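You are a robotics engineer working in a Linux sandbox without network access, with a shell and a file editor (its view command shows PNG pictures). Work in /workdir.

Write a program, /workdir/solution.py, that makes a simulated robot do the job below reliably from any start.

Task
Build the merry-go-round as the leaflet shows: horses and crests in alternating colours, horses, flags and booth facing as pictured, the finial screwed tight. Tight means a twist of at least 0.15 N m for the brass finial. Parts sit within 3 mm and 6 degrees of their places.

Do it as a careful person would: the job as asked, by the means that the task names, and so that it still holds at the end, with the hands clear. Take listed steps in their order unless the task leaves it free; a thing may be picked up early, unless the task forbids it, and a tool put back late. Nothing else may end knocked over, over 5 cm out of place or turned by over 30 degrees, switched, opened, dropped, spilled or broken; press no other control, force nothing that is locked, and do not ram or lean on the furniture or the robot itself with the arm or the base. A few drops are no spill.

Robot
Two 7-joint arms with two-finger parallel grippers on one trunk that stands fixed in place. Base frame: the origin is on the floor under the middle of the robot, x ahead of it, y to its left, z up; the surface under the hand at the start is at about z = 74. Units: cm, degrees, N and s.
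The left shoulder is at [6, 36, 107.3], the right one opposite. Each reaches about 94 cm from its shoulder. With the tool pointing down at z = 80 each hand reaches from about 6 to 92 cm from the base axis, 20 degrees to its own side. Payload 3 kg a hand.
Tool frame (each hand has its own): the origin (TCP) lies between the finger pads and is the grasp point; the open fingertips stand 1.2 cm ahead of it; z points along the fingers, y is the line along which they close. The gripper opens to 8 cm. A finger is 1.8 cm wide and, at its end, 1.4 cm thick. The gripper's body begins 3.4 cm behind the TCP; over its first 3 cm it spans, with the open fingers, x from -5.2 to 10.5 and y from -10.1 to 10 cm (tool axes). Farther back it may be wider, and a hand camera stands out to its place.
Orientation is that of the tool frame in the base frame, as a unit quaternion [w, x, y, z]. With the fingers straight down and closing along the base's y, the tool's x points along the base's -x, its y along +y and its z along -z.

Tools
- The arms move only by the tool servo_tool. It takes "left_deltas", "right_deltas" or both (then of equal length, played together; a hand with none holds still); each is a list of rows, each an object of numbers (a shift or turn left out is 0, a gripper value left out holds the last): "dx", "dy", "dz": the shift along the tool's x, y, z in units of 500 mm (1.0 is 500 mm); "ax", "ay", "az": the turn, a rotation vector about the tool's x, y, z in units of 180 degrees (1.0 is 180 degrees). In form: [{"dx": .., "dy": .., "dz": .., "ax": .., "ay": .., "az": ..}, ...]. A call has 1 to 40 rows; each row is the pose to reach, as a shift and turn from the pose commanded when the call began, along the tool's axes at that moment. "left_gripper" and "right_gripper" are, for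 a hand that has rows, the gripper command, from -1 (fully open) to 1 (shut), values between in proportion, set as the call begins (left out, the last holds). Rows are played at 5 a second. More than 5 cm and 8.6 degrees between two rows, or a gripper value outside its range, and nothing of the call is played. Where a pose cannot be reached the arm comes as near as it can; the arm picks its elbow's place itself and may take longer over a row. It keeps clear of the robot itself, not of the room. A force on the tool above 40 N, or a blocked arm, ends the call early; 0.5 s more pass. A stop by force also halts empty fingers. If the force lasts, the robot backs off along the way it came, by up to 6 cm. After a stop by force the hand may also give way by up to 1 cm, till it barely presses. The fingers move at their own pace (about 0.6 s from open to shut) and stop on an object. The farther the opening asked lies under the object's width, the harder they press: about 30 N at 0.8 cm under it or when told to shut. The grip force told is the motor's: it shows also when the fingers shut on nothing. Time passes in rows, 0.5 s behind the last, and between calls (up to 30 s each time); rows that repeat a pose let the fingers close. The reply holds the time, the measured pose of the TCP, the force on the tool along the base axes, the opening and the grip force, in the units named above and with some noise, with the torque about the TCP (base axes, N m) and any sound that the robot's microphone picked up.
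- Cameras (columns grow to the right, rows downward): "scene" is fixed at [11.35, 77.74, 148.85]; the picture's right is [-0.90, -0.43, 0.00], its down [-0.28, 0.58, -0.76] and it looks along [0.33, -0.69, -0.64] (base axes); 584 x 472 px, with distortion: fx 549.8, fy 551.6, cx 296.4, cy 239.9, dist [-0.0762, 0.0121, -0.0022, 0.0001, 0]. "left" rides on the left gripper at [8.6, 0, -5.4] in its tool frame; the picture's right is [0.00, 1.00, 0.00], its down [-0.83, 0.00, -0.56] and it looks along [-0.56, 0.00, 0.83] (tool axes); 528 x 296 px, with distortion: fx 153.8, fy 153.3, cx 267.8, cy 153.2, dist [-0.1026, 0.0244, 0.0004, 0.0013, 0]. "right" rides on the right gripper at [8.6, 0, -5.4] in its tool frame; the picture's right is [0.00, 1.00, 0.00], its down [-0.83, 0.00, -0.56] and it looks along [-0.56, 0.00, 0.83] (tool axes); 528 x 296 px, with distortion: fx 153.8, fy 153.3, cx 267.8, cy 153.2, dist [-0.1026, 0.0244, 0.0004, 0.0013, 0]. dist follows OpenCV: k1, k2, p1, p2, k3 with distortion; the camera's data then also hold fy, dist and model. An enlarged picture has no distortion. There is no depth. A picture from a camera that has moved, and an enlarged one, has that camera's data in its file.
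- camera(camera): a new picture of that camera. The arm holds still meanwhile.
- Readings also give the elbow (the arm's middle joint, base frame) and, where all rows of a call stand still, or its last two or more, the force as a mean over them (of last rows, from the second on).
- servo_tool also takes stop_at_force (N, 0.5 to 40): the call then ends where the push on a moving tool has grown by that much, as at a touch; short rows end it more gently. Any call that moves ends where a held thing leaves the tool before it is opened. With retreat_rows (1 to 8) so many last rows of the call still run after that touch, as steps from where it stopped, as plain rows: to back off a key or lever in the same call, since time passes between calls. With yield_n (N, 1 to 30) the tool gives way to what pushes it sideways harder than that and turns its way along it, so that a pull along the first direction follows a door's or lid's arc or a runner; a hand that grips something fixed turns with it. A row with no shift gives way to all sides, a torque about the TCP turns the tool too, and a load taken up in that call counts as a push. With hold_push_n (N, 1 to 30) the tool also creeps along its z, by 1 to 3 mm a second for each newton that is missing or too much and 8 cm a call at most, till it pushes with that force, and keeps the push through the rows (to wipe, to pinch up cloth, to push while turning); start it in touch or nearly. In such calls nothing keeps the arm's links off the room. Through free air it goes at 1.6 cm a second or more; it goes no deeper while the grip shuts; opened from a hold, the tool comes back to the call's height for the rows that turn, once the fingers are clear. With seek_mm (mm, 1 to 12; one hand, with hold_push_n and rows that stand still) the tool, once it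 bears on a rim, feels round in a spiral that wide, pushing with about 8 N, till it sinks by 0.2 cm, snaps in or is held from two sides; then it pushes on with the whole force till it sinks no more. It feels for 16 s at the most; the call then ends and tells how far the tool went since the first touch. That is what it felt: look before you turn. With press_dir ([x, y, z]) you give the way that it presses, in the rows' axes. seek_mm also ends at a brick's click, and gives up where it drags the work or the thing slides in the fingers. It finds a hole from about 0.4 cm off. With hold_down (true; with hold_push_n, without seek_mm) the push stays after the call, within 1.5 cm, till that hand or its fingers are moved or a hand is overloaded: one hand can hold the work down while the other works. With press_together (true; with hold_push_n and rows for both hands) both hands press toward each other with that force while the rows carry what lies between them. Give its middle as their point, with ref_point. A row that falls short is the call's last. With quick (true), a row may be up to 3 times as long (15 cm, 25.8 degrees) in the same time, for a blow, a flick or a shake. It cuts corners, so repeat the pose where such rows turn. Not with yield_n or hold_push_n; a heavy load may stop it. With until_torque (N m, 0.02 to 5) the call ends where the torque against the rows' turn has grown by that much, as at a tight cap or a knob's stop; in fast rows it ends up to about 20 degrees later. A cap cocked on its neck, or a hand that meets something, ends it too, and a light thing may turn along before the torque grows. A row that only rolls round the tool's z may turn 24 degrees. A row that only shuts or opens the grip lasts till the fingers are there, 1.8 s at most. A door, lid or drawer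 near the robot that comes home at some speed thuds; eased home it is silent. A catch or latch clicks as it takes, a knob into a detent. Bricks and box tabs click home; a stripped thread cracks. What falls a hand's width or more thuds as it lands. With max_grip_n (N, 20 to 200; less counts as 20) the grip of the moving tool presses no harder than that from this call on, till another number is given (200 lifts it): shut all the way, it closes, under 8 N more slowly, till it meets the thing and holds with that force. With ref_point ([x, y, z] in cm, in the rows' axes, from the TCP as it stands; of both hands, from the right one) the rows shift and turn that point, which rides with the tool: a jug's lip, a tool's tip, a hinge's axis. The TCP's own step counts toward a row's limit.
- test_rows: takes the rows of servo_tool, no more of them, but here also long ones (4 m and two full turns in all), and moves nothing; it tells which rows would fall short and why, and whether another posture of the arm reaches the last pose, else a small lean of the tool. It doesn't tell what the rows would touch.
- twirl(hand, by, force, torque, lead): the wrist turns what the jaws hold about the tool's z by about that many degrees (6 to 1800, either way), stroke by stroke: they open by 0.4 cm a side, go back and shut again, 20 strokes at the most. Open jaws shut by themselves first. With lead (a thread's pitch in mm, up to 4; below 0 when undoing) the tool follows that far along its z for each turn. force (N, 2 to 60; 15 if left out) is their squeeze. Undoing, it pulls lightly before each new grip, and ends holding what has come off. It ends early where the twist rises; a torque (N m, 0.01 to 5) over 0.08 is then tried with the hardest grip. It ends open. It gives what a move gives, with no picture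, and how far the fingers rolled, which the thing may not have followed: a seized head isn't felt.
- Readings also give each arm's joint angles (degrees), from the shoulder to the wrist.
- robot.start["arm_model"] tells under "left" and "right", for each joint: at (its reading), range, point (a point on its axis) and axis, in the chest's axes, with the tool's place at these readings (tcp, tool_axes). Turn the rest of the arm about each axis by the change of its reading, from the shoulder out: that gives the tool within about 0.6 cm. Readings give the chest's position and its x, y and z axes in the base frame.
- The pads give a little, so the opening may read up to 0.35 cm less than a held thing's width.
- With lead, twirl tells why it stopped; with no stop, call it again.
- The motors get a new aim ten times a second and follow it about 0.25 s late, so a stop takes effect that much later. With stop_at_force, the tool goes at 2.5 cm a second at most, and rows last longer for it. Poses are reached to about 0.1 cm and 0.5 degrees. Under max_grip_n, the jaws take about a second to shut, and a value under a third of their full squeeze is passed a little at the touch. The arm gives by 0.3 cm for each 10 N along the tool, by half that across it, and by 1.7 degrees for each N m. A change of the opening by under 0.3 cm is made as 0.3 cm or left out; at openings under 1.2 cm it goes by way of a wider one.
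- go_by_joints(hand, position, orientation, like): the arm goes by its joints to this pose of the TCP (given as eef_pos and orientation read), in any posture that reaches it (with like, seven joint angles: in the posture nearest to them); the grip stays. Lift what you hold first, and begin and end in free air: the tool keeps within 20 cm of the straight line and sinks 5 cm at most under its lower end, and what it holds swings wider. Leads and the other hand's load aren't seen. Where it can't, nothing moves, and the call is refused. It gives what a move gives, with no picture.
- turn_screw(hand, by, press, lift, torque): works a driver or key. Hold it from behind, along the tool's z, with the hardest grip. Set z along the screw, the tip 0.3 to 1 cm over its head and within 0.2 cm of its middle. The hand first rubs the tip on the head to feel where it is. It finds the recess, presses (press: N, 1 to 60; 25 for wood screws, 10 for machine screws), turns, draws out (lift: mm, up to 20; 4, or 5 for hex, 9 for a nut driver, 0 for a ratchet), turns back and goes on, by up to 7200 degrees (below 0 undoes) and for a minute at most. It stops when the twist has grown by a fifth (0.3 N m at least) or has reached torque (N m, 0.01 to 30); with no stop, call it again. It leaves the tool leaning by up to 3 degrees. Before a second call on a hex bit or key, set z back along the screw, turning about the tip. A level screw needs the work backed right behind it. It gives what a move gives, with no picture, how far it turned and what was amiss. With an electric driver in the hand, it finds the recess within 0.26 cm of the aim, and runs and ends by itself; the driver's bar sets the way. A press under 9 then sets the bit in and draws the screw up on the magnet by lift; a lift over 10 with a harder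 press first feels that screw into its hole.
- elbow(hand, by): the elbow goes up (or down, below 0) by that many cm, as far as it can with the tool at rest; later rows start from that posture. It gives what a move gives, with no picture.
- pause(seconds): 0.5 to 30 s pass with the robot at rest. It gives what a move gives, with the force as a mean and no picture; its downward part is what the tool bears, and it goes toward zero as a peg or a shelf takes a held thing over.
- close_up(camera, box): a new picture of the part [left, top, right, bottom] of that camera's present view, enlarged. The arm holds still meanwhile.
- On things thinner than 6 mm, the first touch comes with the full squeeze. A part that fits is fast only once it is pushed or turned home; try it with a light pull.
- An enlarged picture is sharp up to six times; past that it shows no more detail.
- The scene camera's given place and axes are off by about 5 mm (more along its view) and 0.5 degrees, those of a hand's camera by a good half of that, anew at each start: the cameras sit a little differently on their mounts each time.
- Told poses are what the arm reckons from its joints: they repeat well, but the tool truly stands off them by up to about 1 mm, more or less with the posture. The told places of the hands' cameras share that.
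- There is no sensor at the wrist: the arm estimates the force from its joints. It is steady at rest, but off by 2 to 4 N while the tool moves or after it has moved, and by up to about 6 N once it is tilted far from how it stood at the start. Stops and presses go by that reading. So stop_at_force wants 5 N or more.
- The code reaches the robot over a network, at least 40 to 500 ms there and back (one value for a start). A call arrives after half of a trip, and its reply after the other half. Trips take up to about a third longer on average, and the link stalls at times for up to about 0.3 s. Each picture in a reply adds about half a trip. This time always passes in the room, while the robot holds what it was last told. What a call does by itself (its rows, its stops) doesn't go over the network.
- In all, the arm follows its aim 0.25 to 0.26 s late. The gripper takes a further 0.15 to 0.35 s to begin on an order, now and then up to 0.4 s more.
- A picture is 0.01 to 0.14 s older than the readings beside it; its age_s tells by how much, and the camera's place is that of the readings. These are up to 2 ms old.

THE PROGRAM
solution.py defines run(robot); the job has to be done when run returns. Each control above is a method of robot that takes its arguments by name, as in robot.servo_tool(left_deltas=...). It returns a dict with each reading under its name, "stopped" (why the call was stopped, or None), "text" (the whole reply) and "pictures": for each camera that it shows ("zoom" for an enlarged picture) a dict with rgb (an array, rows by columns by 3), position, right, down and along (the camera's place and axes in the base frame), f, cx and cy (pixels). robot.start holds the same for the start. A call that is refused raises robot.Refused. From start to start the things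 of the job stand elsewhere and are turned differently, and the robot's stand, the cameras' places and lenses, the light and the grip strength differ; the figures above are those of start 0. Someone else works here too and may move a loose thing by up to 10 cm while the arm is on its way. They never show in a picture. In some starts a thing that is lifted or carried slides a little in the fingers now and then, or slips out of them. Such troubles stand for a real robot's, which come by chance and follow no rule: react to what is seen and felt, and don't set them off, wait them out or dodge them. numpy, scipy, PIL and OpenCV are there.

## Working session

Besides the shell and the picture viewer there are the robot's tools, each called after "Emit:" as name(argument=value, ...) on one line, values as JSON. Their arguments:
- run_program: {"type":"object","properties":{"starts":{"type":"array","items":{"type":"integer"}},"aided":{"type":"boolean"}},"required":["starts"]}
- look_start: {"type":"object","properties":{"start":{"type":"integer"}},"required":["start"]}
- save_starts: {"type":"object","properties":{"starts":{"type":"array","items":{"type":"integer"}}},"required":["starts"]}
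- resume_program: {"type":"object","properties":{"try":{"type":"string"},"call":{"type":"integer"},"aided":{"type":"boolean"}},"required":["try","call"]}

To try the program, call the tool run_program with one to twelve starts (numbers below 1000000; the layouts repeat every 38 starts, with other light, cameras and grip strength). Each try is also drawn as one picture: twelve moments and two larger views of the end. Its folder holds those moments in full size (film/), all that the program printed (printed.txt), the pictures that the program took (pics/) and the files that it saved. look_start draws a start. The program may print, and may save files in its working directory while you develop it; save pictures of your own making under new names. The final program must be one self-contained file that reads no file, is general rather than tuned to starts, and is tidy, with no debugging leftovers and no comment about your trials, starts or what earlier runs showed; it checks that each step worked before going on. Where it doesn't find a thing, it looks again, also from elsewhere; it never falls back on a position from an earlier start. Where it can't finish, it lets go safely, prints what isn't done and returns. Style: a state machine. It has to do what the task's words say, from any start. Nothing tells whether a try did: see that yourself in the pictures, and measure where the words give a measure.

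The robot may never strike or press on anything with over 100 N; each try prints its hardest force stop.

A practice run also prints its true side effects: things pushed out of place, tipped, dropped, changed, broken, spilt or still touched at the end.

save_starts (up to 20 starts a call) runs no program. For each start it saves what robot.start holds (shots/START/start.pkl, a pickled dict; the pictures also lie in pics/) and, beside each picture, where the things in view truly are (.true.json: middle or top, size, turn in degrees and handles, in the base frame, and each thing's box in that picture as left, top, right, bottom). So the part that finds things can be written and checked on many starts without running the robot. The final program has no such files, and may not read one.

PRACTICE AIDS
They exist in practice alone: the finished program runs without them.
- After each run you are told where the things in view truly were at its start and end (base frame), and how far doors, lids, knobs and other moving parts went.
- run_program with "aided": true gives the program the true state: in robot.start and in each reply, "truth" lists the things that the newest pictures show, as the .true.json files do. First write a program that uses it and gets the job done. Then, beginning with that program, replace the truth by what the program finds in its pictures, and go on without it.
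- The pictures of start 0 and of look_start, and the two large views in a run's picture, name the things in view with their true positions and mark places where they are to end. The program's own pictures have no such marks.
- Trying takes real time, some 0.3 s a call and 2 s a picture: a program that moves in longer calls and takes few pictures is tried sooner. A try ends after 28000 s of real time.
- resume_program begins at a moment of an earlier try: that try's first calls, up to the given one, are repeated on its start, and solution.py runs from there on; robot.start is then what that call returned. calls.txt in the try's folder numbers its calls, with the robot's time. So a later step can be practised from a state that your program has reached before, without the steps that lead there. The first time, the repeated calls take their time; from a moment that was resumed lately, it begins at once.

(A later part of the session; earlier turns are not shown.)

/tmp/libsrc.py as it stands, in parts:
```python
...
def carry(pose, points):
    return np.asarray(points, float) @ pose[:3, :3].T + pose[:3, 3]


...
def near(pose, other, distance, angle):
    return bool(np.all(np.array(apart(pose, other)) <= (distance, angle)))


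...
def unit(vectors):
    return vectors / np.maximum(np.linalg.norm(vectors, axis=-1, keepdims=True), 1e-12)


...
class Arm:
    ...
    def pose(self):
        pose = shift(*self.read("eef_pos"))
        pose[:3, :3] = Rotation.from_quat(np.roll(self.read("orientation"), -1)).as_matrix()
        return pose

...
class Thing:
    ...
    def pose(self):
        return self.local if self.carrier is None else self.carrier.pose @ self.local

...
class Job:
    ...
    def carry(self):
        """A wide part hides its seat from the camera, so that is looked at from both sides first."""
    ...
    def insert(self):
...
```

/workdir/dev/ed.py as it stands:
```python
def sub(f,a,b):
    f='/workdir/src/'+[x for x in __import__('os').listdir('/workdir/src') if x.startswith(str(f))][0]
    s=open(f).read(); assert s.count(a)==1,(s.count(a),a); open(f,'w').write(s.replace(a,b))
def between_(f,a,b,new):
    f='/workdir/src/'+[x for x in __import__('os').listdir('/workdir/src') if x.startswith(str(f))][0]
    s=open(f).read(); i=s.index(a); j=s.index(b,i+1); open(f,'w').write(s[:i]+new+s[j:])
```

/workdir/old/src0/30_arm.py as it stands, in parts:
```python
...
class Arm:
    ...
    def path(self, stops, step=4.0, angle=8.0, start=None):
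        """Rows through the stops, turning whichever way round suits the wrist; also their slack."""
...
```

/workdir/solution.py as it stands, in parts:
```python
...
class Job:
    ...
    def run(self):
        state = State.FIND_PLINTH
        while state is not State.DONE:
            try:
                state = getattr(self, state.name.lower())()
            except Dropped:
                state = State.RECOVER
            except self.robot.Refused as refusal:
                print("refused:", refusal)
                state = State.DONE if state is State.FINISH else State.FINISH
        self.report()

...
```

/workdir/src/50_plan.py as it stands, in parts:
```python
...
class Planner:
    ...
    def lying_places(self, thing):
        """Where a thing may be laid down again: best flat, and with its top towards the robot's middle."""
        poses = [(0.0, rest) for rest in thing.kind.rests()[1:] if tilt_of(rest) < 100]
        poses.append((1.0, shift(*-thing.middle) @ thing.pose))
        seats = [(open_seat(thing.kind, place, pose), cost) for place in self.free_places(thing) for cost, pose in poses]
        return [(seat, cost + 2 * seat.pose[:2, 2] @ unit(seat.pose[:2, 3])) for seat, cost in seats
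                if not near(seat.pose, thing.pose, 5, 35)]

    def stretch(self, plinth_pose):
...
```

View /workdir/pics/a.png

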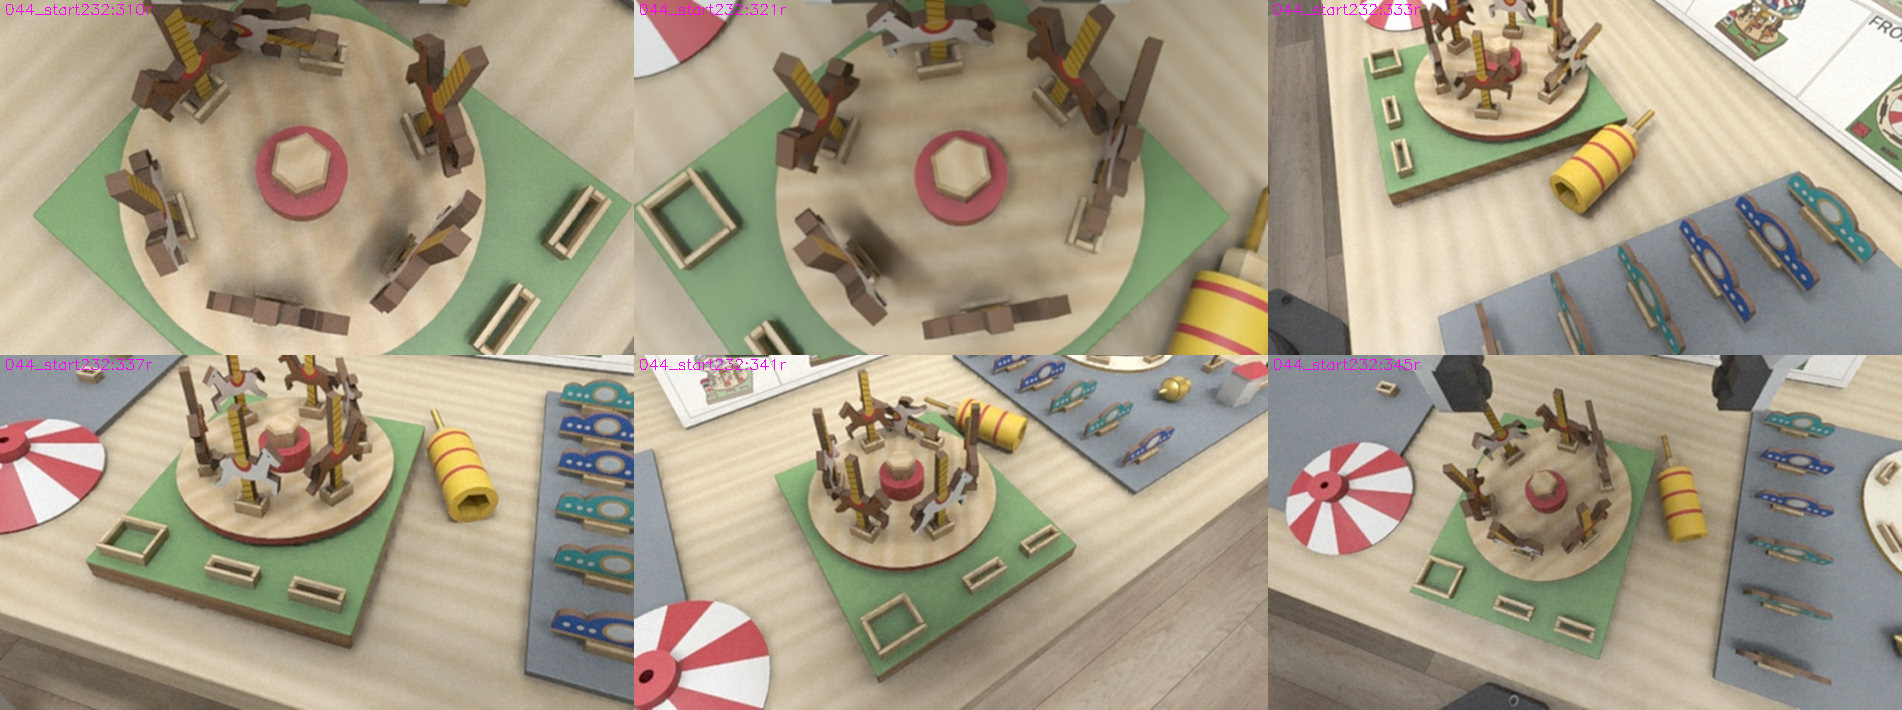

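```bash
cd /workdir; python - <<'E'
import sys; sys.path.insert(0,'dev')
from ed import *
sub(50,'''        return [(seat, cost + 2 * seat.pose[:2, 2] @ unit(seat.pose[:2, 3])) for seat, cost in seats
                if not near(seat.pose, thing.pose, 5, 35)]
''','''        room, skin = self.room_without(thing), thing.kind.shape.skin
        return [(seat, cost + 2 * seat.pose[:2, 2] @ unit(seat.pose[:2, 3])) for seat, cost in seats
                if not near(seat.pose, thing.pose, 5, 35) and room.tree.query(carry(seat.pose, skin))[0].min() > 0.6]
''')
E
for s in 228 230 236 233; do python dev/sl.py 044_start$s | grep -v "^#[0-9]* [a-z ]* [lr] y[-0-9>]*:$" | cut -c1-215 | tail -n +3; echo; done | head -90
```

```text
#58 plinth r REST y169>0:
#209 brown horse l y1>-60: INSPECT
  DROP column [ 45.3  -21.88  91.75] over 12.248868998835974 RECOVER SEARCH <SEA no route> [SEA column v286 e0.32 p0.56 BAD d[-0.36 1.39 -0.1 -0.19 0.14 0.35]] {column 1/1} (column [ 44.91 -16.61 76.2 ] yaw 179 tilt
#293 column l REST y-87>30 l20>0: <CAR #307 STOP stopped in ro> RECOVER SEARCH [SEA column v324 e0.23 p0.56 BAD d[-0.6 0.28 0.06 0.02 0.08 -0.39]] {column 1/1} (column [56.4 28.94 76.28] yaw -59 tilt 90) {column 0/0
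#330 column l REST y-150>-75 l35>55:
  DROP blue crest [ 51.1  -12.29  94.01] over 18.46209627868255 RECOVER SEARCH [SEA crest v447 e0.43 p0.00 BAD] {crest 1/1} (blue crest [ 53.27 -20.33 74.15] yaw -167 tilt 90) [SEA crest v453 e0.26 p0.83 BAD d[-0.09
#453 blue crest r REST y102>150 l11>30: <GRA #458 STOP stopped in ro>
#534 blue crest r y150>1 l45>45: <GRA #539 STOP stopped in ro>
#555 teal crest r y93>-29: <APP no route>
#577 canopy l y-17>0: [ALI canopy v597 e0.57 p0.85 d[ 0.03 0. 0.24 0.22 -0.77 3.58]]
#604 finial r y91>0: [GRA finial v611 e0.45 p0.00 BAD]
#612 finial r y-117>0: <INS #633 STOP stopped in ro> <INS #634 STOP stopped in ro> [REG plinth v640 e0.66 p0.87 d[-0.01 -0.01 0.01 -0.02 0.01 -2.93]] r0.0/0.27 r0.0/0.18 r0.0/0.07 r0.2/0.05 r4.2/0.03 r3.8/0.03
#742 booth r y-121>-4 l30>30: [ALI plinth v759 e0.67 p0.49 d[ 0.2 0.18 0.02 0.15 -0.04 4.08]] <INS #763 STOP stopped in ro> <INS #764 STOP stopped in ro> <INS #765 STOP stopped in ro>
#768 flag r REST y-88>92: [CHE holder v791 e0.61 p0.00]
#791 flag r y2>180 l45>45: [ALI flag v804 e0.85 p0.91 d[-0.3 -0. 0.19 0.15 0.14 -0.29]] <INS #808 STOP stopped in ro> <INS #809 STOP stopped in ro>
#812 flag r REST y2>3 l40>40: [ALI holder v830 e0.50 p0.00 BAD] PUT_BACK
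#838 flag r REST y3>4 l55>55: [ALI holder v850 e0.99 p0.00 BAD] PUT_BACK <PUT #855 STOP stopped in ro>
#858 flag r REST y-177>4 l40>40: [ALI flag v879 e0.83 p0.89 d[-0.2 0.02 0.21 0.24 1. -0.49]] <INS #883 STOP stopped in ro> <INS #884 STOP stopped in ro> <INS #885 STOP stopped in ro> [CHE flag v888 e0.74 p0.99 d[ 0.
#888 flag r y4>180 l46>50: [APP flag v894 e0.47 p0.77 d[ 0.45 0.03 -0.02 -1.1 2.99 1.05]]
#900 flag r y4>180 l52>50: <INS #917 STOP stopped in ro> <INS #918 STOP stopped in ro> <INS #919 STOP stopped in ro> <INS #920 STOP stopped in ro> <INS #928 STOP stopped in ro> <INS #929 STOP stopped in ro> <INS #93

#59 plinth l REST y-27>0:
#78 platform l y-2>15 l16>15: <CAR no route>
#202 brown horse l y1>-61: INSPECT
#261 upper deck r y-1>-1: <CAR no route>
#286 teal crest r y-91>-91 l45>45:
  DROP teal crest [72.38 -5.49 90.07] over 14.509025392129999 RECOVER SEARCH [SEA crest v316 e0.67 p0.66 d[ 0.25 -0.02 -0.02 -0.07 0.23 -0.95]] [SEA crest v316 e0.27 p0.00 BAD d[-0.35 -1.93 -0.07 -0.16 -0.06 12.03]]
#322 teal crest r REST y125>60 l21>30: [LIF crest v332 e0.40 p1.00 BAD] [LIF crest v332 e0.33 p0.80 BAD] PUT_BACK [PUT crest v335 e0.34 p1.00 BAD] [PUT crest v335 e0.37 p0.80 BAD]
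#340 blue crest r REST y89>89: <INS #356 STOP stopped in ro> <INS #357 STOP stopped in ro> <INS #358 STOP stopped in ro> [CHE holder v361 e0.67 p0.00 d[-0.27 0.34 -0.01 -0.02 -0.03 0.23]]
#361 teal crest r y-90>-91 l45>45: [APP crest v365 e0.91 p0.00 d[-0.37 -0.18 -0. 0.11 0.71 0.67]] [CHE crest v381 e0.86 p0.86 d[ 0.02 0.1 0.09 -6.68 0.39 0.1 ]] P(9l) [CHE crest v394 e0.89 p0.00 d[-0.01 0.06 0.04 6.
#394 teal crest r REST y123>60 l22>30: [APP crest v399 e0.31 p0.84 BAD d[ -0.56 -0.57 0.01 1.13 0.53 -10.05]]
#405 teal crest r REST y102>60 l19>30: [GRA crest v416 e0.44 p0.37 BAD]
#417 blue crest l y-91>-30: [APP crest v422 e0.82 p0.01 d[-0.36 -0.27 -0.01 0.05 0.62 0.86]]
#459 teal crest r REST y-1>-0 l25>25: [APP crest v465 e0.87 p1.00 d[-0.31 -0.12 -0.05 -0.32 0.14 0.36]]
#483 teal crest r y90>30: [GRA crest v488 e0.68 p0.06 d[ 0. -0.21 -0.07 0.01 -0.03 0.19]] [LIF crest v492 e0.55 p0.12 BAD] [LIF crest v492 e0.77 p0.18 d[ 0.19 0.02 0.24 0.1 12.13 -1.21]]
#502 blue crest r y88>90: [APP crest v505 e0.87 p0.28 d[-0.6 -0.16 0.01 0.29 -0.22 1.99]]
#505 teal crest r REST y102>60 l19>30: <GRA #510 STOP stopped in ro>
#515 teal crest r REST y-78>-120 l19>30: [APP crest v519 e0.20 p0.43 BAD d[ 0.64 1.17 -0.01 0.03 0.05 9.17]] <APP no route>
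#525 teal crest r REST y71>60 l27>30: [APP crest v531 e0.34 p0.84 BAD] <GRA #535 STOP stopped in ro> [LIF crest v541 e0.47 p1.00] [LIF crest v541 e0.48 p1.00] [ALI crest v544 e0.51 p0.99] [ALI crest v544 e0.58 p1.00
#551 blue crest r y90>90: [APP crest v554 e0.83 p0.64 d[-1.02 -0.11 -0.02 0.29 0.35 1.55]]
#554 blue crest r y91>90: [LIF crest v563 e0.67 p0.13 d[ 0.38 0. 0.21 0.46 4.23 -0.7 ]] [ALI crest v568 e0.70 p0.01 d[-0.05 -0. 0.17 -0.03 4.4 0.04]]
#573 teal crest r y149>61 l45>45: <GRA #578 STOP stopped in ro>
  DROP teal crest [ 76.89 -24.11  89.08] over 14.279726490199707 RECOVER SEARCH [SEA crest v605 e0.45 p0.87 d[ 0.3 -0.52 -0.01 -0.02 -0.2 2.63]] {crest 1/1} (teal crest [ 78.44 -26.2 74.86] yaw -143 tilt 90) {crest 
#611 teal crest r y128>61 l45>45: <GRA #617 STOP stopped in ro>
#633 canopy l y-1>15 l7>1: <CAR no route>
#661 finial r REST y26>-90 l30>30:
#666 finial r REST y-159>0 l25>25:
#695 finial r y5>0: <INS #713 STOP stopped in ro> <INS #714 STOP stopped in ro> [REG plinth v720 e0.73 p0.89 d[ 0.11 -0.03 -0. -0.21 -0.05 -3.31]] r0.0/0.26 r0.0/0.21 r0.0/0.13 r2.8/0.07 [REG plinth v796 e0.44 p0.74
#811 booth r y-2>-2 l36>35: [APP booth v820 e0.76 p0.90 d[-0.69 -0.83 -0.01 -0.22 0.56 2.67]]
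#820 booth r y1>-3 l30>30:
#845 flag r y0>-0 l40>40: [APP flag v851 e0.75 p0.99 d[-0.53 -1.02 0.04 -0.58 -0.01 0.43]]
#851 flag r y1>-0 l40>40: [CHE flag v875 e0.80 p0.99 d[ 0.06 -0.04 0.02 4.97 -0.15 -0.32]]
#875 flag r y-1>-0 l45>45: [APP flag v881 e0.80 p0.99 d[-0.5 -0.86 0.04 0.18 -0.24 2.28]]
#881 flag r y1>-0 l46>45: INSPECT <INS no route> <INS no route> <INS no route> <INS no route> <INS no route> <INS no route> <INS no route> [INS flag v922 e0.85 p0.74 d[-0.02 0.01 -0.01 -4.16 0.03 0.22]] FINISH

#59 plinth r REST y-14>60: [APP plinth v64 e0.13 p0.46 BAD d[-1.14 -0.01 0.01 -0.39 -0.2 16.23]] SEARCH [SEA plinth v86 e0.82 p0.98 d[-5.14 4.1 0.04 0.1 0.14 0.84]]
#86 plinth r REST y-14>60: <CAR #97 STOP stopped in ro> RECOVER SEARCH
#114 platform l y23>-0: <CAR no route>
#244 brown horse l y-4>-60: INSPECT
  DROP teal crest [ 65.76 -19.24  90.19] over 14.594602977051295 RECOVER SEARCH {crest 0/0} {crest 0/0}
#361 teal crest r REST y72>2: [ALI holder v375 e0.59 p0.00]
#496 canopy l y-4>0: <CAR no route>
#526 finial r y91>0: <INS #546 STOP stopped in ro> <INS #547 STOP stopped in ro> [REG plinth v553 e0.70 p0.92 d[ 0.01 0. 0. -0.08 -0.03 -2.98]] r0.0/0.26 r0.0/0.22 r0.0/0.11 r0.0/0.03 r0.0/0.00 <SCR #635 STOP stoppe
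#658 booth r REST y104>60 l48>40: <GRA #662 STOP stopped in ro>
#664 booth r REST y-76>90 l33>55: <GRA #676 STOP stopped in ro>
#678 booth r REST y14>60:
#700 booth r REST y150>90 l47>40:
#719 booth r y-89>-3 l30>30: [ALI plinth v737 e0.65 p0.53 d[ 0.09 0.05 -0.07 -0.39 0.16 2.56]] <INS #741 STOP stopped in ro> <INS #742 STOP stopped in ro> <INS #743 STOP stopped in ro>
#747 flag r y1>-1 l40>40: <INS #771 STOP stopped in ro>
#774 flag r y2>-1 l40>40:
  DROP flag [ 52.61 -12.8   87.28] over 9.689620045941425 [ALI flag v795 e0.80 p0.91 d[ 0.55 0.01 0.69 0. 5.68 -0.05]] <INS #799 STOP stopped in ro> <INS #800 STOP stopped in ro> <INS #801 STOP stopped in ro> [CHE f

#58 plinth l REST y-175>0:
#79 platform l y3>-0: <INS #101 STOP stopped in ro>
#146 white horse l y1>119: [APP horse v152 e0.85 p0.66 d[-0.16 -0.02 0.23 0.22 -0.16 -0.5 ]]
  DROP white horse [60.54  9.2  84.01] over 6.162039429828852 RECOVER SEARCH [SEA horse v179 e0.57 p0.21] {horse 1/1} (white horse [61.26 9.11 78. ] yaw 127 tilt 0) [SEA horse v185 e0.31 p0.36 BAD d[-0.63 0.01 0.5 -
#250 brown horse l y-1>-61: INSPECT
#290 column r y13>-1: [APP column v293 e0.93 p0.95 d[-0.01 -0.02 0.1 -0.15 0.21 2.52]]
  DROP blue crest [50.83 -2.84 90.11] over 14.559369368681573 RECOVER SEARCH [SEA crest v443 e0.42 p0.00 BAD d[-0.2 0.72 -0.02 0.05 -0.03 -3.63]] {crest 0/1} {crest 1/1} (blue crest [49.69 -1.71 86.24] yaw -82 tilt 
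#449 blue crest r y-174>-1 l38>55: [LIF crest v463 e0.57 p1.00] [LIF crest v463 e0.81 p1.00 d[ 0.02 -0.02 -0.06 -1.27 3.25 -1.49]] [ALI deck v467 e0.79 p0.98 d[-0. -0. -0.02 0.09 0.03 3.22]]
#496 canopy l y11>-1 l7>0:
#523 finial r REST y-75>60 l50>40:
#544 finial r y0>-1: <INS #562 STOP stopped in ro> <INS #563 STOP stopped in ro> [REG plinth v569 e0.72 p0.90 d[ 0.03 -0.01 0.03 -0.09 -0.08 -5.56]] r0.0/0.25 r0.0/0.20 r0.0/0.13 r0.0/0.06 r4.2/0.04 r3.8/0.09
#671 booth l REST y-169>-60 l43>35: <cant> <cant> <cant> <cant> <cant> <cant> <cant> <cant> <cant> <cant> <cant> <cant> <cant> <cant> <cant> <cant> <cant> <cant> <cant> <cant> <cant> <cant> <cant> <cant> <cant> <can
#765 booth r REST y100>60:
#784 booth r REST y-31>-30 l32>55:
#808 booth r y-30>-6 l30>30: [ALI plinth v825 e0.71 p0.53 d[-0.1 0.12 0.06 0.03 0.33 5.03]] <INS #829 STOP stopped in ro>
#834 flag r y0>-1 l35>35:
#861 flag r y-1>-1 l40>40: <APP no route> INSPECT <INS no route> <INS no route> <INS no route> <INS no route> <INS no route> <INS no route> <INS no route> <INS no route> <INS no route> <INS no route> [INS column v90
```

```bash
cd /workdir; cat src/00_head.py src/10_geo.py
```

```text
"""Builds the toy merry-go-round of the leaflet with two arms and their hand cameras.

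Every part has a small model. Parts are found by colour, and their poses are measured by fitting
the models' edges to enlarged pictures: before each grasp, in the hand over the seat, and again
once let go. A state machine takes the parts to their seats in the leaflet's order.

Lengths are in cm and angles in degrees. A pose is a 4 x 4 matrix. A part's frame has its origin
in the middle of its underside, with z up and x to the right as one looks at its front.
"""
from contextlib import suppress
from dataclasses import dataclass, field, replace
from enum import Enum, auto
from functools import cached_property, lru_cache
from itertools import islice, product

import cv2
import numpy as np
from scipy.ndimage import gaussian_filter1d, maximum_filter
from scipy.spatial import Delaunay, cKDTree
from scipy.spatial.transform import Rotation


# ---------------------------------------------------------------- poses

def shift(x=0.0, y=0.0, z=0.0):
    pose = np.eye(4)
    pose[:3, 3] = x, y, z
    return pose


def turn(x=0.0, y=0.0, z=0.0):
    """The turn by a rotation vector in degrees."""
    pose = np.eye(4)
    pose[:3, :3] = cv2.Rodrigues(np.radians([x, y, z], dtype=float))[0]
    return pose


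def twist(six):
    return shift(*six[:3]) @ turn(*six[3:])


def untwist(pose):
    return np.r_[pose[:3, 3], Rotation.from_matrix(pose[:3, :3]).as_rotvec(degrees=True)]


def inv(pose):
    return np.linalg.inv(pose)


def carry(pose, points):
    return np.asarray(points, float) @ pose[:3, :3].T + pose[:3, 3]


def standing(x, y, z, yaw=0.0):
    return shift(x, y, z) @ turn(z=yaw)


def raised(pose, by):
    return shift(z=by) @ pose


def yaw_of(pose):
    return float(np.degrees(np.arctan2(pose[1, 0], pose[0, 0])))


def tilt_of(pose):
    return float(np.degrees(np.arccos(np.clip(pose[2, 2], -1, 1))))


def lies(pose):
    return tilt_of(pose) > 45


def apart(pose, other):
    """The distance and the angle between two poses."""
    step = untwist(inv(pose) @ other)
    return norm(step[:3]), norm(step[3:])


def near(pose, other, distance, angle):
    return bool(np.all(np.array(apart(pose, other)) <= (distance, angle)))


def wrap(angle, period=360.0):
    return (angle + period / 2) % period - period / 2


def norm(vector):
    return float(np.linalg.norm(vector))


def unit(vectors):
    return vectors / np.maximum(np.linalg.norm(vectors, axis=-1, keepdims=True), 1e-12)


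def grid(*axes):
    return np.stack(np.meshgrid(*axes, indexing="ij"), -1).reshape(-1, len(axes)).astype(float)


# ---------------------------------------------------------------- shapes

# Hues as log(red / green), log(blue / green); thin or blurred patches look paler.
PAINTS = {
    "red": [(0.45, 0.0), (0.62, -0.2), (0.75, 0.0), (1.0, 0.0)],
    "yellow": [(0.17, -0.58), (0.23, -0.8), (0.24, -1.05)], "green": [(-0.26, -0.47)],
    "teal": [(-0.25, -0.06), (-0.55, -0.02), (-0.85, 0.0)], "blue": [(-0.08, 0.22), (-0.25, 0.42), (-0.5, 0.58)],
    "brown": [(0.4, -0.42), (0.45, -0.72), (0.55, -1.0)],
    "wood": [(0.145, -0.275), (0.08, -0.16)], "grey": [(0.0, -0.02)],
}
PAINT = {name: number for number, name in enumerate(PAINTS)}


class Shape:
    """Triangles that hide what is behind them, and the edges and dabs of paint that may show.

    An edge has two ends, the normals of the two faces at it, and a weight for the case that both
    faces are seen; on the outline of the shape it always counts in full.
    """

    def __init__(self, triangles=(), ends=(), normals=(), crease=(), dabs=(), paints=()):
        self.triangles = np.reshape(triangles, (-1, 3, 3)).astype(float)
        self.ends = np.reshape(ends, (-1, 2, 3)).astype(float)
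        self.normals = np.reshape(normals, (-1, 2, 3)).astype(float)
        self.crease = np.array(crease, float)
        self.dabs = np.reshape(dabs, (-1, 3)).astype(float)
        self.paints = np.array(paints, int)

    def __add__(self, other):
        return joined([self, other])

    def at(self, pose):
        return Shape(carry(pose, self.triangles), carry(pose, self.ends),
                     self.normals @ pose[:3, :3].T, self.crease, carry(pose, self.dabs), self.paints)

    def lowest(self, pose):
        return float(carry(pose, self.triangles)[..., 2].min())

    @cached_property
    def skin(self):
        """Points all over the surface, about half a centimetre apart."""
        points = [np.zeros((0, 3))]
        for a, b, c in self.triangles:
            count = int(max(norm(b - a), norm(c - a), norm(c - b)) / 0.3) + 1
            shares = grid(*[np.linspace(0, 1, count + 1)] * 2)
            points.append(a + shares[shares.sum(1) < 1.001] @ np.array([b - a, c - a]))
        points = np.concatenate(points)
        points = points[np.argsort(-np.linalg.norm(points - points.mean(0), axis=1))]
        return points[np.unique(np.floor(points / 0.45 + 0.3), axis=0, return_index=True)[1]]

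    @cached_property
    def middle(self):
        corners = self.triangles.reshape(-1, 3)
        return (corners.min(0) + corners.max(0)) / 2

    @cached_property
    def radius(self):
        return float(np.linalg.norm(self.triangles - self.middle, axis=2).max())


def joined(shapes):
    shapes = [Shape(), *shapes]
    return Shape(*(np.concatenate([getattr(shape, key) for shape in shapes])
                   for key in ("triangles", "ends", "normals", "crease", "dabs", "paints")))


def sixfold(shape):
    return joined(shape.at(turn(z=60 * k)) for k in range(6))


def ring(radius, count=48, start=0.0):
    angles = np.radians(start + np.arange(count) * 360 / count)
    return radius * np.c_[np.cos(angles), np.sin(angles)]


def hexagon(across_flats):
    """With corners on the y axis."""
    return ring(across_flats / np.sqrt(3), 6, 30)


def rectangle(x0, x1, y0, y1):
    return np.array([[x0, y0], [x1, y0], [x1, y1], [x0, y1]], float)


def centred(width, depth):
    return rectangle(-width / 2, width / 2, -depth / 2, depth / 2)


def mirrored(right_half):
    return [*right_half, *((-x, z) for x, z in reversed(right_half) if x)]


def filled(outline, z):
    corners = outline[Delaunay(outline, qhull_options="QJ").simplices]
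    contour = outline.astype(np.float32)
    corners = corners[[cv2.pointPolygonTest(contour, tuple(c.mean(0)), False) > 0 for c in corners]]
    return np.concatenate([corners, np.full((len(corners), 3, 1), z)], axis=2)


def loft(*levels, crease=1.0):
    """A body through anticlockwise outlines at rising heights, given as (outline, z)."""
    rings = np.array([np.c_[outline, np.full(len(outline), z)] for outline, z in levels])
    after = np.roll(rings, -1, axis=1)
    sides = unit(np.cross(after[1:] - rings[:-1], rings[1:] - after[:-1]))
    up = np.broadcast_to([0.0, 0.0, 1.0], rings[:1].shape)
    bands = np.concatenate([-up, sides, up])
    ends = np.concatenate([np.stack([rings, after], 2), np.stack([rings[:-1], rings[1:]], 2)])
    normals = np.concatenate([np.stack([bands[:-1], bands[1:]], 2),
                              np.stack([np.roll(sides, 1, axis=1), sides], 2)]).reshape(-1, 2, 3)
    triangles = [np.stack([rings[:-1], after[:-1], after[1:]], 2).reshape(-1, 3, 3),
                 np.stack([rings[:-1], after[1:], rings[1:]], 2).reshape(-1, 3, 3),
                 filled(*levels[0]), filled(*levels[-1])]
    sharp = (normals[:, 0] * normals[:, 1]).sum(1) < 0.85
    return Shape(np.concatenate(triangles), ends, normals, sharp * crease)


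def prism(outline, z0, z1, crease=1.0):
    return loft((outline, z0), (outline, z1), crease=crease)


def lathe(*profile, count=32, crease=1.0):
    return loft(*((ring(radius, count), z) for radius, z in profile), crease=crease)


def line(outline, z=0.0, closed=True):
    """A line drawn on a face that looks up."""
    points = np.c_[outline, np.full(len(outline), z)]
    ends = np.stack([points, np.roll(points, -1, axis=0)], 1)[:None if closed else -1]
    return Shape((), ends, np.broadcast_to([0.0, 0.0, 1.0], ends.shape), np.ones(len(ends)))


def dabs(paint, places, z=0.0):
    return Shape(dabs=np.c_[places, np.full(len(places), z)], paints=[PAINT[paint]] * len(places))


def cut_out(outline, thickness, face):
    """A flat upright piece with an outline in x and z, painted alike on both faces."""
    front = face.at(shift(z=thickness / 2))
    body = prism(np.array(outline, float), -thickness / 2, thickness / 2)
    return (body + front + front.at(np.diag([1.0, 1.0, -1.0, 1.0]))).at(turn(x=90))


def socket(length, width, height, wall=0.32, bevel=0.125):
    """Four walls round an opening of that length and width, bevelled on the inside."""
    def wall_piece(span, inner):
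        section = np.array([[inner, 0], [inner + wall, 0], [inner + wall, height],
                            [inner + bevel, height], [inner, height - bevel]])
        return prism(section, -span / 2, span / 2, crease=0.5).at(turn(x=90))

    side, end = wall_piece(length + 2 * wall, width / 2), wall_piece(width, length / 2)
    return side.at(turn(z=90)) + side.at(turn(z=-90)) + end + end.at(turn(z=180))
```

```bash
cd /workdir; cat src/20_fit.py
```

```text
# ---------------------------------------------------------------- pictures

FAINT_EDGE = 0.025


def hues(rgb):
    log = np.log(rgb.astype(np.float32) + 8)
    return log[..., ::2] - log[..., 1:2]


class View:
    """A picture with its lens, the pose of the hand that took it, and the camera's mount."""

    def __init__(self, picture, tool, mount, gap, cast=(0.0, 0.0)):
        self.rgb = np.ascontiguousarray(picture["rgb"])
        self.tool, self.mount, self.gap, self.cast = tool, mount, gap, np.float32(cast)
        self.focal = np.array([picture["f"], picture.get("fy", picture["f"])], float)
        self.centre = np.array([picture["cx"], picture["cy"]], float) - 0.5
        self.dist = np.array(picture.get("dist", np.zeros(5)), float)
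        self.size = np.array(self.rgb.shape[1::-1])

    @property
    def camera(self):
        return self.tool @ self.mount

    @cached_property
    def log(self):
        return np.log(cv2.GaussianBlur(self.rgb.astype(np.float32), (0, 0), 0.6) + 20)

    @cached_property
    def pyramid(self):
        """At halving sizes: two channels for the way that edges run, then one for each paint."""
        smooth = cv2.GaussianBlur(self.log, (0, 0), 0.6)
        grey = smooth.mean(2, keepdims=True)
        smooth = np.concatenate([grey, 1.7 * (smooth - grey)], axis=2)
        gx, gy = (cv2.Sobel(smooth, -1, *order, scale=0.125) for order in ((1, 0), (0, 1)))
        xx, xy, yy = (gx * gx).sum(2), (gx * gy).sum(2), (gy * gy).sum(2)
        edges = np.stack([xx - yy, 2 * xy], -1) / (xx + yy + 2 * FAINT_EDGE ** 2)[..., None]
        hue = hues(cv2.GaussianBlur(self.rgb, (0, 0), 0.7)) - self.cast
        off = np.stack([np.min([((hue - np.float32(h)) ** 2).sum(2) for h in samples], axis=0)
                        for samples in PAINTS.values()], -1)
        likeness = np.exp((off.min(2, keepdims=True) - off) / 0.02)
        levels = [np.concatenate([edges, likeness / likeness.sum(2, keepdims=True)], axis=2)]
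        while len(levels) < 6:
            levels.append(cv2.pyrDown(levels[-1]))
        return levels

    def scale(self, point):
        """Pixels for each centimetre at a point."""
        return self.focal[0] / max(norm(carry(inv(self.camera), point)), 1.0)

    def level(self, point, blur):
        return int(np.clip(np.round(np.log2(max(blur * self.scale(point), 1))), 0, 5))

    def feature(self, level, pixels, channels):
        image = self.pyramid[level]
        column, row = np.moveaxis(np.rint(pixels / 2 ** level).astype(int), -1, 0)
        return image[np.clip(row, 0, len(image) - 1), np.clip(column, 0, image.shape[1] - 1), channels]

    def project(self, points):
        in_camera = carry(inv(self.camera), points)
        flat = in_camera[..., :2] / np.maximum(in_camera[..., 2:], 1e-3)
        if self.dist.any():
            k1, k2, p1, p2, _ = self.dist
            x, y = flat[..., 0], flat[..., 1]
            r2 = np.minimum(x * x + y * y, 6.0)
            gain = 1 + k1 * r2 + k2 * r2 * r2
            flat = np.stack([x * gain + 2 * p1 * x * y + p2 * (r2 + 2 * x * x),
                             y * gain + 2 * p2 * x * y + p1 * (r2 + 2 * y * y)], -1)
        return flat * self.focal + self.centre

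    def frames(self, points, margin=3):
        pixels = self.project(points)
        return ((pixels >= margin) & (pixels <= self.size - 1 - margin)).all(-1)

    def shows(self, points, triangles):
        """Which points are in the picture and not behind one of the triangles."""
        shown = self.frames(points)
        if shown.any() and len(triangles):
            to_camera = inv(self.camera)
            shown[shown] = ~hidden(carry(to_camera, points[shown]), carry(to_camera, triangles))
        return shown

    def sample(self, pixels):
        return cv2.remap(self.log, pixels.astype(np.float32), None, cv2.INTER_LINEAR,
                         borderMode=cv2.BORDER_REPLICATE)


def scene_view(picture):
    camera = shift(*picture["position"])
    camera[:3, :3] = Rotation.from_matrix(np.c_[picture["right"], picture["down"], picture["along"]]).as_matrix()
    return View(picture, camera, np.eye(4), None)


def is_low(view):
    """Whether a camera looks so flat over the table that it tells distances badly."""
    return view.camera[2, 2] > -0.6


def rib_shift(before, after, local):
    """By how much the ribs of the finial, held at a pose in the hand, have turned between two views."""
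    angles = np.radians(np.arange(-60, 60, 0.25))
    axis = carry(local, (0, 0, 1.4))
    points = np.array([axis + np.c_[1.27 * np.cos(angles), -1.27 * np.sin(angles), np.full(len(angles), z)]
                       for z in (-0.3, -0.1, 0.1, 0.3)])
    strips = [view.sample(view.project(carry(view.tool, points))).mean((0, 2)) for view in (before, after)]
    first, second = (strip - gaussian_filter1d(strip, 12) for strip in strips)
    return max(range(-8, 25), key=lambda step: first[40:-40] @ np.roll(second, -step)[40:-40]) / 4


def hidden(points, triangles):
    """Which points lie behind a triangle, all given in the camera's frame."""
    flat, corners = points[:, :2] / points[:, 2:], triangles[..., :2] / np.maximum(triangles[..., 2:], 1e-3)
    triangles = triangles[((corners.max(1) >= flat.min(0)) & (corners.min(1) <= flat.max(0))).all(1)]
    if len(points) > 60 and len(points) * len(triangles) > 3e5:
        behind = np.zeros(len(points), bool)
        for half in np.array_split(flat[:, np.ptp(flat, axis=0).argmax()].argsort(), 2):
            behind[half] = hidden(points[half], triangles)
        return behind
    planes = np.cross(np.roll(triangles, -1, axis=1), np.roll(triangles, -2, axis=1))
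    volume = (triangles[:, 0] * planes[:, 0]).sum(1)
    usable = np.abs(volume) > 1e-6
    planes = (planes[usable] / volume[usable, None, None]).astype(np.float32)
    nearer = (points - 0.06 * unit(points)).astype(np.float32)
    u, v, w = (nearer @ planes[:, k].T for k in range(3))
    return ((np.minimum(np.minimum(u, v), w) > -1e-6) & (u + v + w > 1)).any(1)


# ---------------------------------------------------------------- fitting shapes to pictures

class Sight:
    """What a view shows of a shape at a pose: spots along its edges, and dabs of its paint."""

    STEP = 0.5

    def __init__(self, shape, pose, view, cover, spacing=4.0):
        self.view, self.pose = view, pose
        ends = carry(pose, shape.ends)
        rays = unit(ends.mean(1) - view.camera[:3, 3])
        facing = (shape.normals @ pose[:3, :3].T * rays[:, None]).sum(2) < 0
        weight = np.where(facing.all(1), shape.crease, facing.any(1))
        length = np.linalg.norm(np.diff(view.project(ends), axis=1)[:, 0], axis=1)
        counts = ((weight > 0) & (length > 0.7)) * np.clip(np.round(length / spacing), 1, 150).astype(int)
        edge = np.repeat(np.arange(len(counts)), counts)
        share = (np.arange(len(edge)) - np.repeat(np.cumsum(counts) - counts, counts) + 0.5) / counts[edge]
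        along = ends[edge, 1] - ends[edge, 0]
        points = np.concatenate([ends[edge, 0] + share[:, None] * along, carry(pose, shape.dabs)])
        shown = view.shows(points, np.concatenate([carry(pose, shape.triangles), cover]))
        on_edge, on_dab = shown[:len(edge)], shown[len(edge):]
        self.spots, self.dabs = points[:len(edge)][on_edge], points[len(edge):][on_dab]
        self.weight = (weight[edge] * np.minimum(length[edge] / counts[edge] / spacing, 1))[on_edge]
        self.paints = shape.paints[on_dab]
        self.pixels = view.project(self.spots)
        self.along = unit(view.project(self.spots + 0.01 * unit(along[on_edge])) - self.pixels)
        self.across = self.along[:, ::-1] * (-1, 1)

    def moves(self, points, poses):
        """How the points' pixels change as the shape takes each of these poses."""
        local = carry(inv(self.pose), points)
        return np.array([self.view.project(carry(pose, local)) for pose in poses]) - self.view.project(points)

    def match(self, nudged, steps, blur):
        """Sums of edge and paint likeness for steps in the parameters that nudge the pose so."""
        view, count = self.view, len(self.spots)
        points = np.concatenate([self.spots, self.dabs])
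        if not len(points):
            return np.zeros((2, len(steps)))
        pixels = view.project(points) + np.tensordot(steps, self.moves(points, nudged) / NUDGE, 1)
        level = view.level(points.mean(0), blur)
        x, y = self.across.T
        edges = (view.feature(level, pixels[:, :count], 0) @ (self.weight * (x * x - y * y))
                 + view.feature(level, pixels[:, :count], 1) @ (self.weight * 2 * x * y))
        paint = view.feature(max(level - 1, 0), pixels[:, count:], 2 + self.paints).sum(1)
        return np.array([edges * max(1, 2 ** level / 2.5), paint])

    def scan(self, reach):
        """Measures how strong an edge runs at each offset across the spots."""
        self.offsets = np.arange(-reach - 3, reach + 3.01, self.STEP)
        across = self.pixels[:, None] + self.offsets[:, None] * self.across[:, None]
        profile = sum(self.view.sample(across + side * self.along[:, None]) for side in (-1.5, 0, 1.5)) / 3
        slope = gaussian_filter1d(profile, 1.0, axis=1, order=1, mode="nearest") / self.STEP
        grey = slope.mean(2, keepdims=True)
        self.strength = np.sqrt(grey[..., 0] ** 2 + 3 * ((slope - grey) ** 2).sum(2))

    def nearest_edges(self, expected, width):
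        """For each spot the offset of a clear edge near the expected one, and its clearness."""
        strength = self.strength
        peak = np.zeros(strength.shape, bool)
        peak[:, 1:-1] = (strength[:, 1:-1] > strength[:, :-2]) & (strength[:, 1:-1] >= strength[:, 2:])
        clear = peak * strength ** 2 / (strength ** 2 + FAINT_EDGE ** 2)
        merit = clear * np.sqrt(strength) / (1 + ((self.offsets - expected[:, None]) / width) ** 2)
        rows, best = np.arange(len(peak)), np.clip(merit.argmax(1), 1, peak.shape[1] - 2)
        low, top, high = (strength[rows, best + k] for k in (-1, 0, 1))
        between = np.clip(0.5 * (low - high) / np.minimum(low - 2 * top + high, -1e-9), -0.5, 0.5)
        return self.offsets[best] + self.STEP * between, clear[rows, best]


NUDGE = 1e-3
RANDOM = np.random.default_rng(0)


@dataclass
class Fit:
    """Parameters that put a shape on its picture, with the shares of edges and paint that agree."""
    values: np.ndarray = None
    edges: float = 0.0
    paint: float = 0.0
    support: float = 0.0
    dabs: int = 0
    pose: np.ndarray = None

    @property
    def merit(self):
        paint = (self.paint * self.dabs + 0.5) / (self.dabs + 1)
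        return (self.edges + 0.5 * paint) * self.support / (self.support + 10)

    @property
    def is_sure(self):
        return self.edges > 0.62 and self.merit > 0.9

    @property
    def is_fair(self):
        return self.edges > 0.42 and self.merit > 0.62


def best(fits, bias=0.0):
    """The fit that explains the most, with a bias for the first. Edges that one of them hides count as half seen."""
    fits = list(fits)
    most = max(found.support for found in fits) + 1e-9
    return max(fits, key=lambda found: found.merit + bias * (found is fits[0])
               - max(found.edges - 0.5, 0) * (1 - found.support / most))


class Problem:
    """Shapes seen in views, as (shape, view, cover), whose poses follow from some parameters."""

    def __init__(self, sightings, poses_for, spread):
        self.sightings, self.poses_for, self.spread = sightings, poses_for, np.array(spread, float)

    def sights(self, values, spacing):
        """Each sight, with its poses for a small change of each parameter."""
        nudged = zip(*(self.poses_for(values + NUDGE * step) for step in np.eye(len(values))))
        return [(Sight(shape, pose, view, cover, spacing), poses)
                for (shape, view, cover), pose, poses in zip(self.sightings, self.poses_for(values), nudged)]

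    def best_step(self, values, steps, blur, penalty=0.0):
        sights = self.sights(values, 6.0)
        edges, paint = sum(sight.match(nudged, steps, blur) for sight, nudged in sights)
        scores = (edges / (sum(sight.weight.sum() for sight, _ in sights) + 15)
                  + 0.6 * paint / (sum(len(sight.dabs) for sight, _ in sights) + 3) - penalty)
        return values + steps[scores.argmax()], float(scores.max())

    def search(self, values, spread):
        """Narrows down on the best match by ever smaller random steps."""
        shape, view, _ = self.sightings[0]
        scale = view.scale(carry(self.poses_for(values)[0], shape.middle))
        spread = np.array(spread, float)
        while True:
            blur = 0.4 * norm(spread * np.repeat([1, np.radians(shape.radius) / 2], 3))
            steps = RANDOM.normal(size=(500, 6)) * spread * (np.arange(500) > 0)[:, None]
            values, _ = self.best_step(values, steps, blur, 0.003 * (((values + steps) / self.spread) ** 2).sum(1))
            spread *= 0.5
            if blur * scale < 2:
                return values

    def adjust(self, values, reaches=(4, 2.5, 2)):
        """Draws the spots onto the edges near them by robust least squares."""
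        for reach in reaches:
            sights = [(sight, nudged) for sight, nudged in self.sights(values, 4.0) if len(sight.spots)]
            if not sights:
                return Fit(values)
            slopes = np.concatenate([(s.moves(s.spots, nudged) * s.across).sum(2).T / NUDGE for s, nudged in sights])
            sights = [sight for sight, _ in sights]
            weight = np.concatenate([sight.weight for sight in sights])
            cuts = np.cumsum([len(sight.spots) for sight in sights])[:-1]
            for sight in sights:
                sight.scan(reach)
            step = np.zeros(len(values))
            for width in reach / 2 * np.linspace(1, 0.5, 5):
                expected = slopes @ step
                offset, clear = np.concatenate(
                    [s.nearest_edges(e, width) for s, e in zip(sights, np.split(expected, cuts))], axis=1)
                trust = 0.5 * weight * clear / (1 + ((offset - expected) / (0.6 * width)) ** 2) ** 2
                step = np.linalg.solve(slopes.T @ (slopes * trust[:, None]) + np.diag(self.spread ** -2),
                                       slopes.T @ (trust * offset) - values / self.spread ** 2)
            values = values + step
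        agreeing = (weight * clear * (np.abs(offset - slopes @ step) < 1)).sum()
        paint = np.concatenate([s.view.feature(0, s.view.project(s.dabs), 2 + s.paints) for s in sights])
        return Fit(values, agreeing / weight.sum(), paint.sum() / max(len(paint), 1), weight.sum(), len(paint))


def posing(sightings, pose, spread, frame=None):
    """The problem of one shape's pose, which may be off by a spread in the axes of a frame."""
    frame = shift(*carry(pose, sightings[0][0].middle)) if frame is None else frame
    local = inv(frame) @ pose
    return Problem(sightings, lambda values: [frame @ twist(values) @ local] * len(sightings), spread)


def fit(sightings, pose, spread, frame=None, tries=2):
    """The best fit from the given pose and from searches round it."""
    if not sightings:
        return Fit()
    problem, start = posing(sightings, pose, spread, frame), np.zeros(6)
    fits = [problem.adjust(start)]
    while len(fits) <= tries and (len(fits) == 1 or max(f.edges for f in fits) < 0.7):
        fits.append(problem.adjust(problem.search(start, problem.spread)))
    found = best(fits)
    found.pose = problem.poses_for(found.values)[0]
    return found
```

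```bash
cd /workdir; python - <<'E'
import sys; sys.path.insert(0,'dev')
from ed import *
sub(60,'''            except self.robot.Refused as refusal:
                print("refused:", refusal)
''','''            except Exception as fault:
                print(f"Cannot go on from {state.name}: {fault!r}")
''')
E
cat src/*.py > solution.py; python -c "import solution"; awk 'length>122{print FNR": "length}' solution.py; grep -n "open(\|pickle\|print(" solution.py; wc solution.py; cp solution.py dev/final_045.py; rm -rf __pycache__
```

```text
1959:                print(f"Cannot go on from {state.name}: {fault!r}")
1965:        print("Not done: " + ", ".join(undone) if undone else "The merry-go-round is built and its finial is tight.")
  2524  14415 123024 solution.py
```

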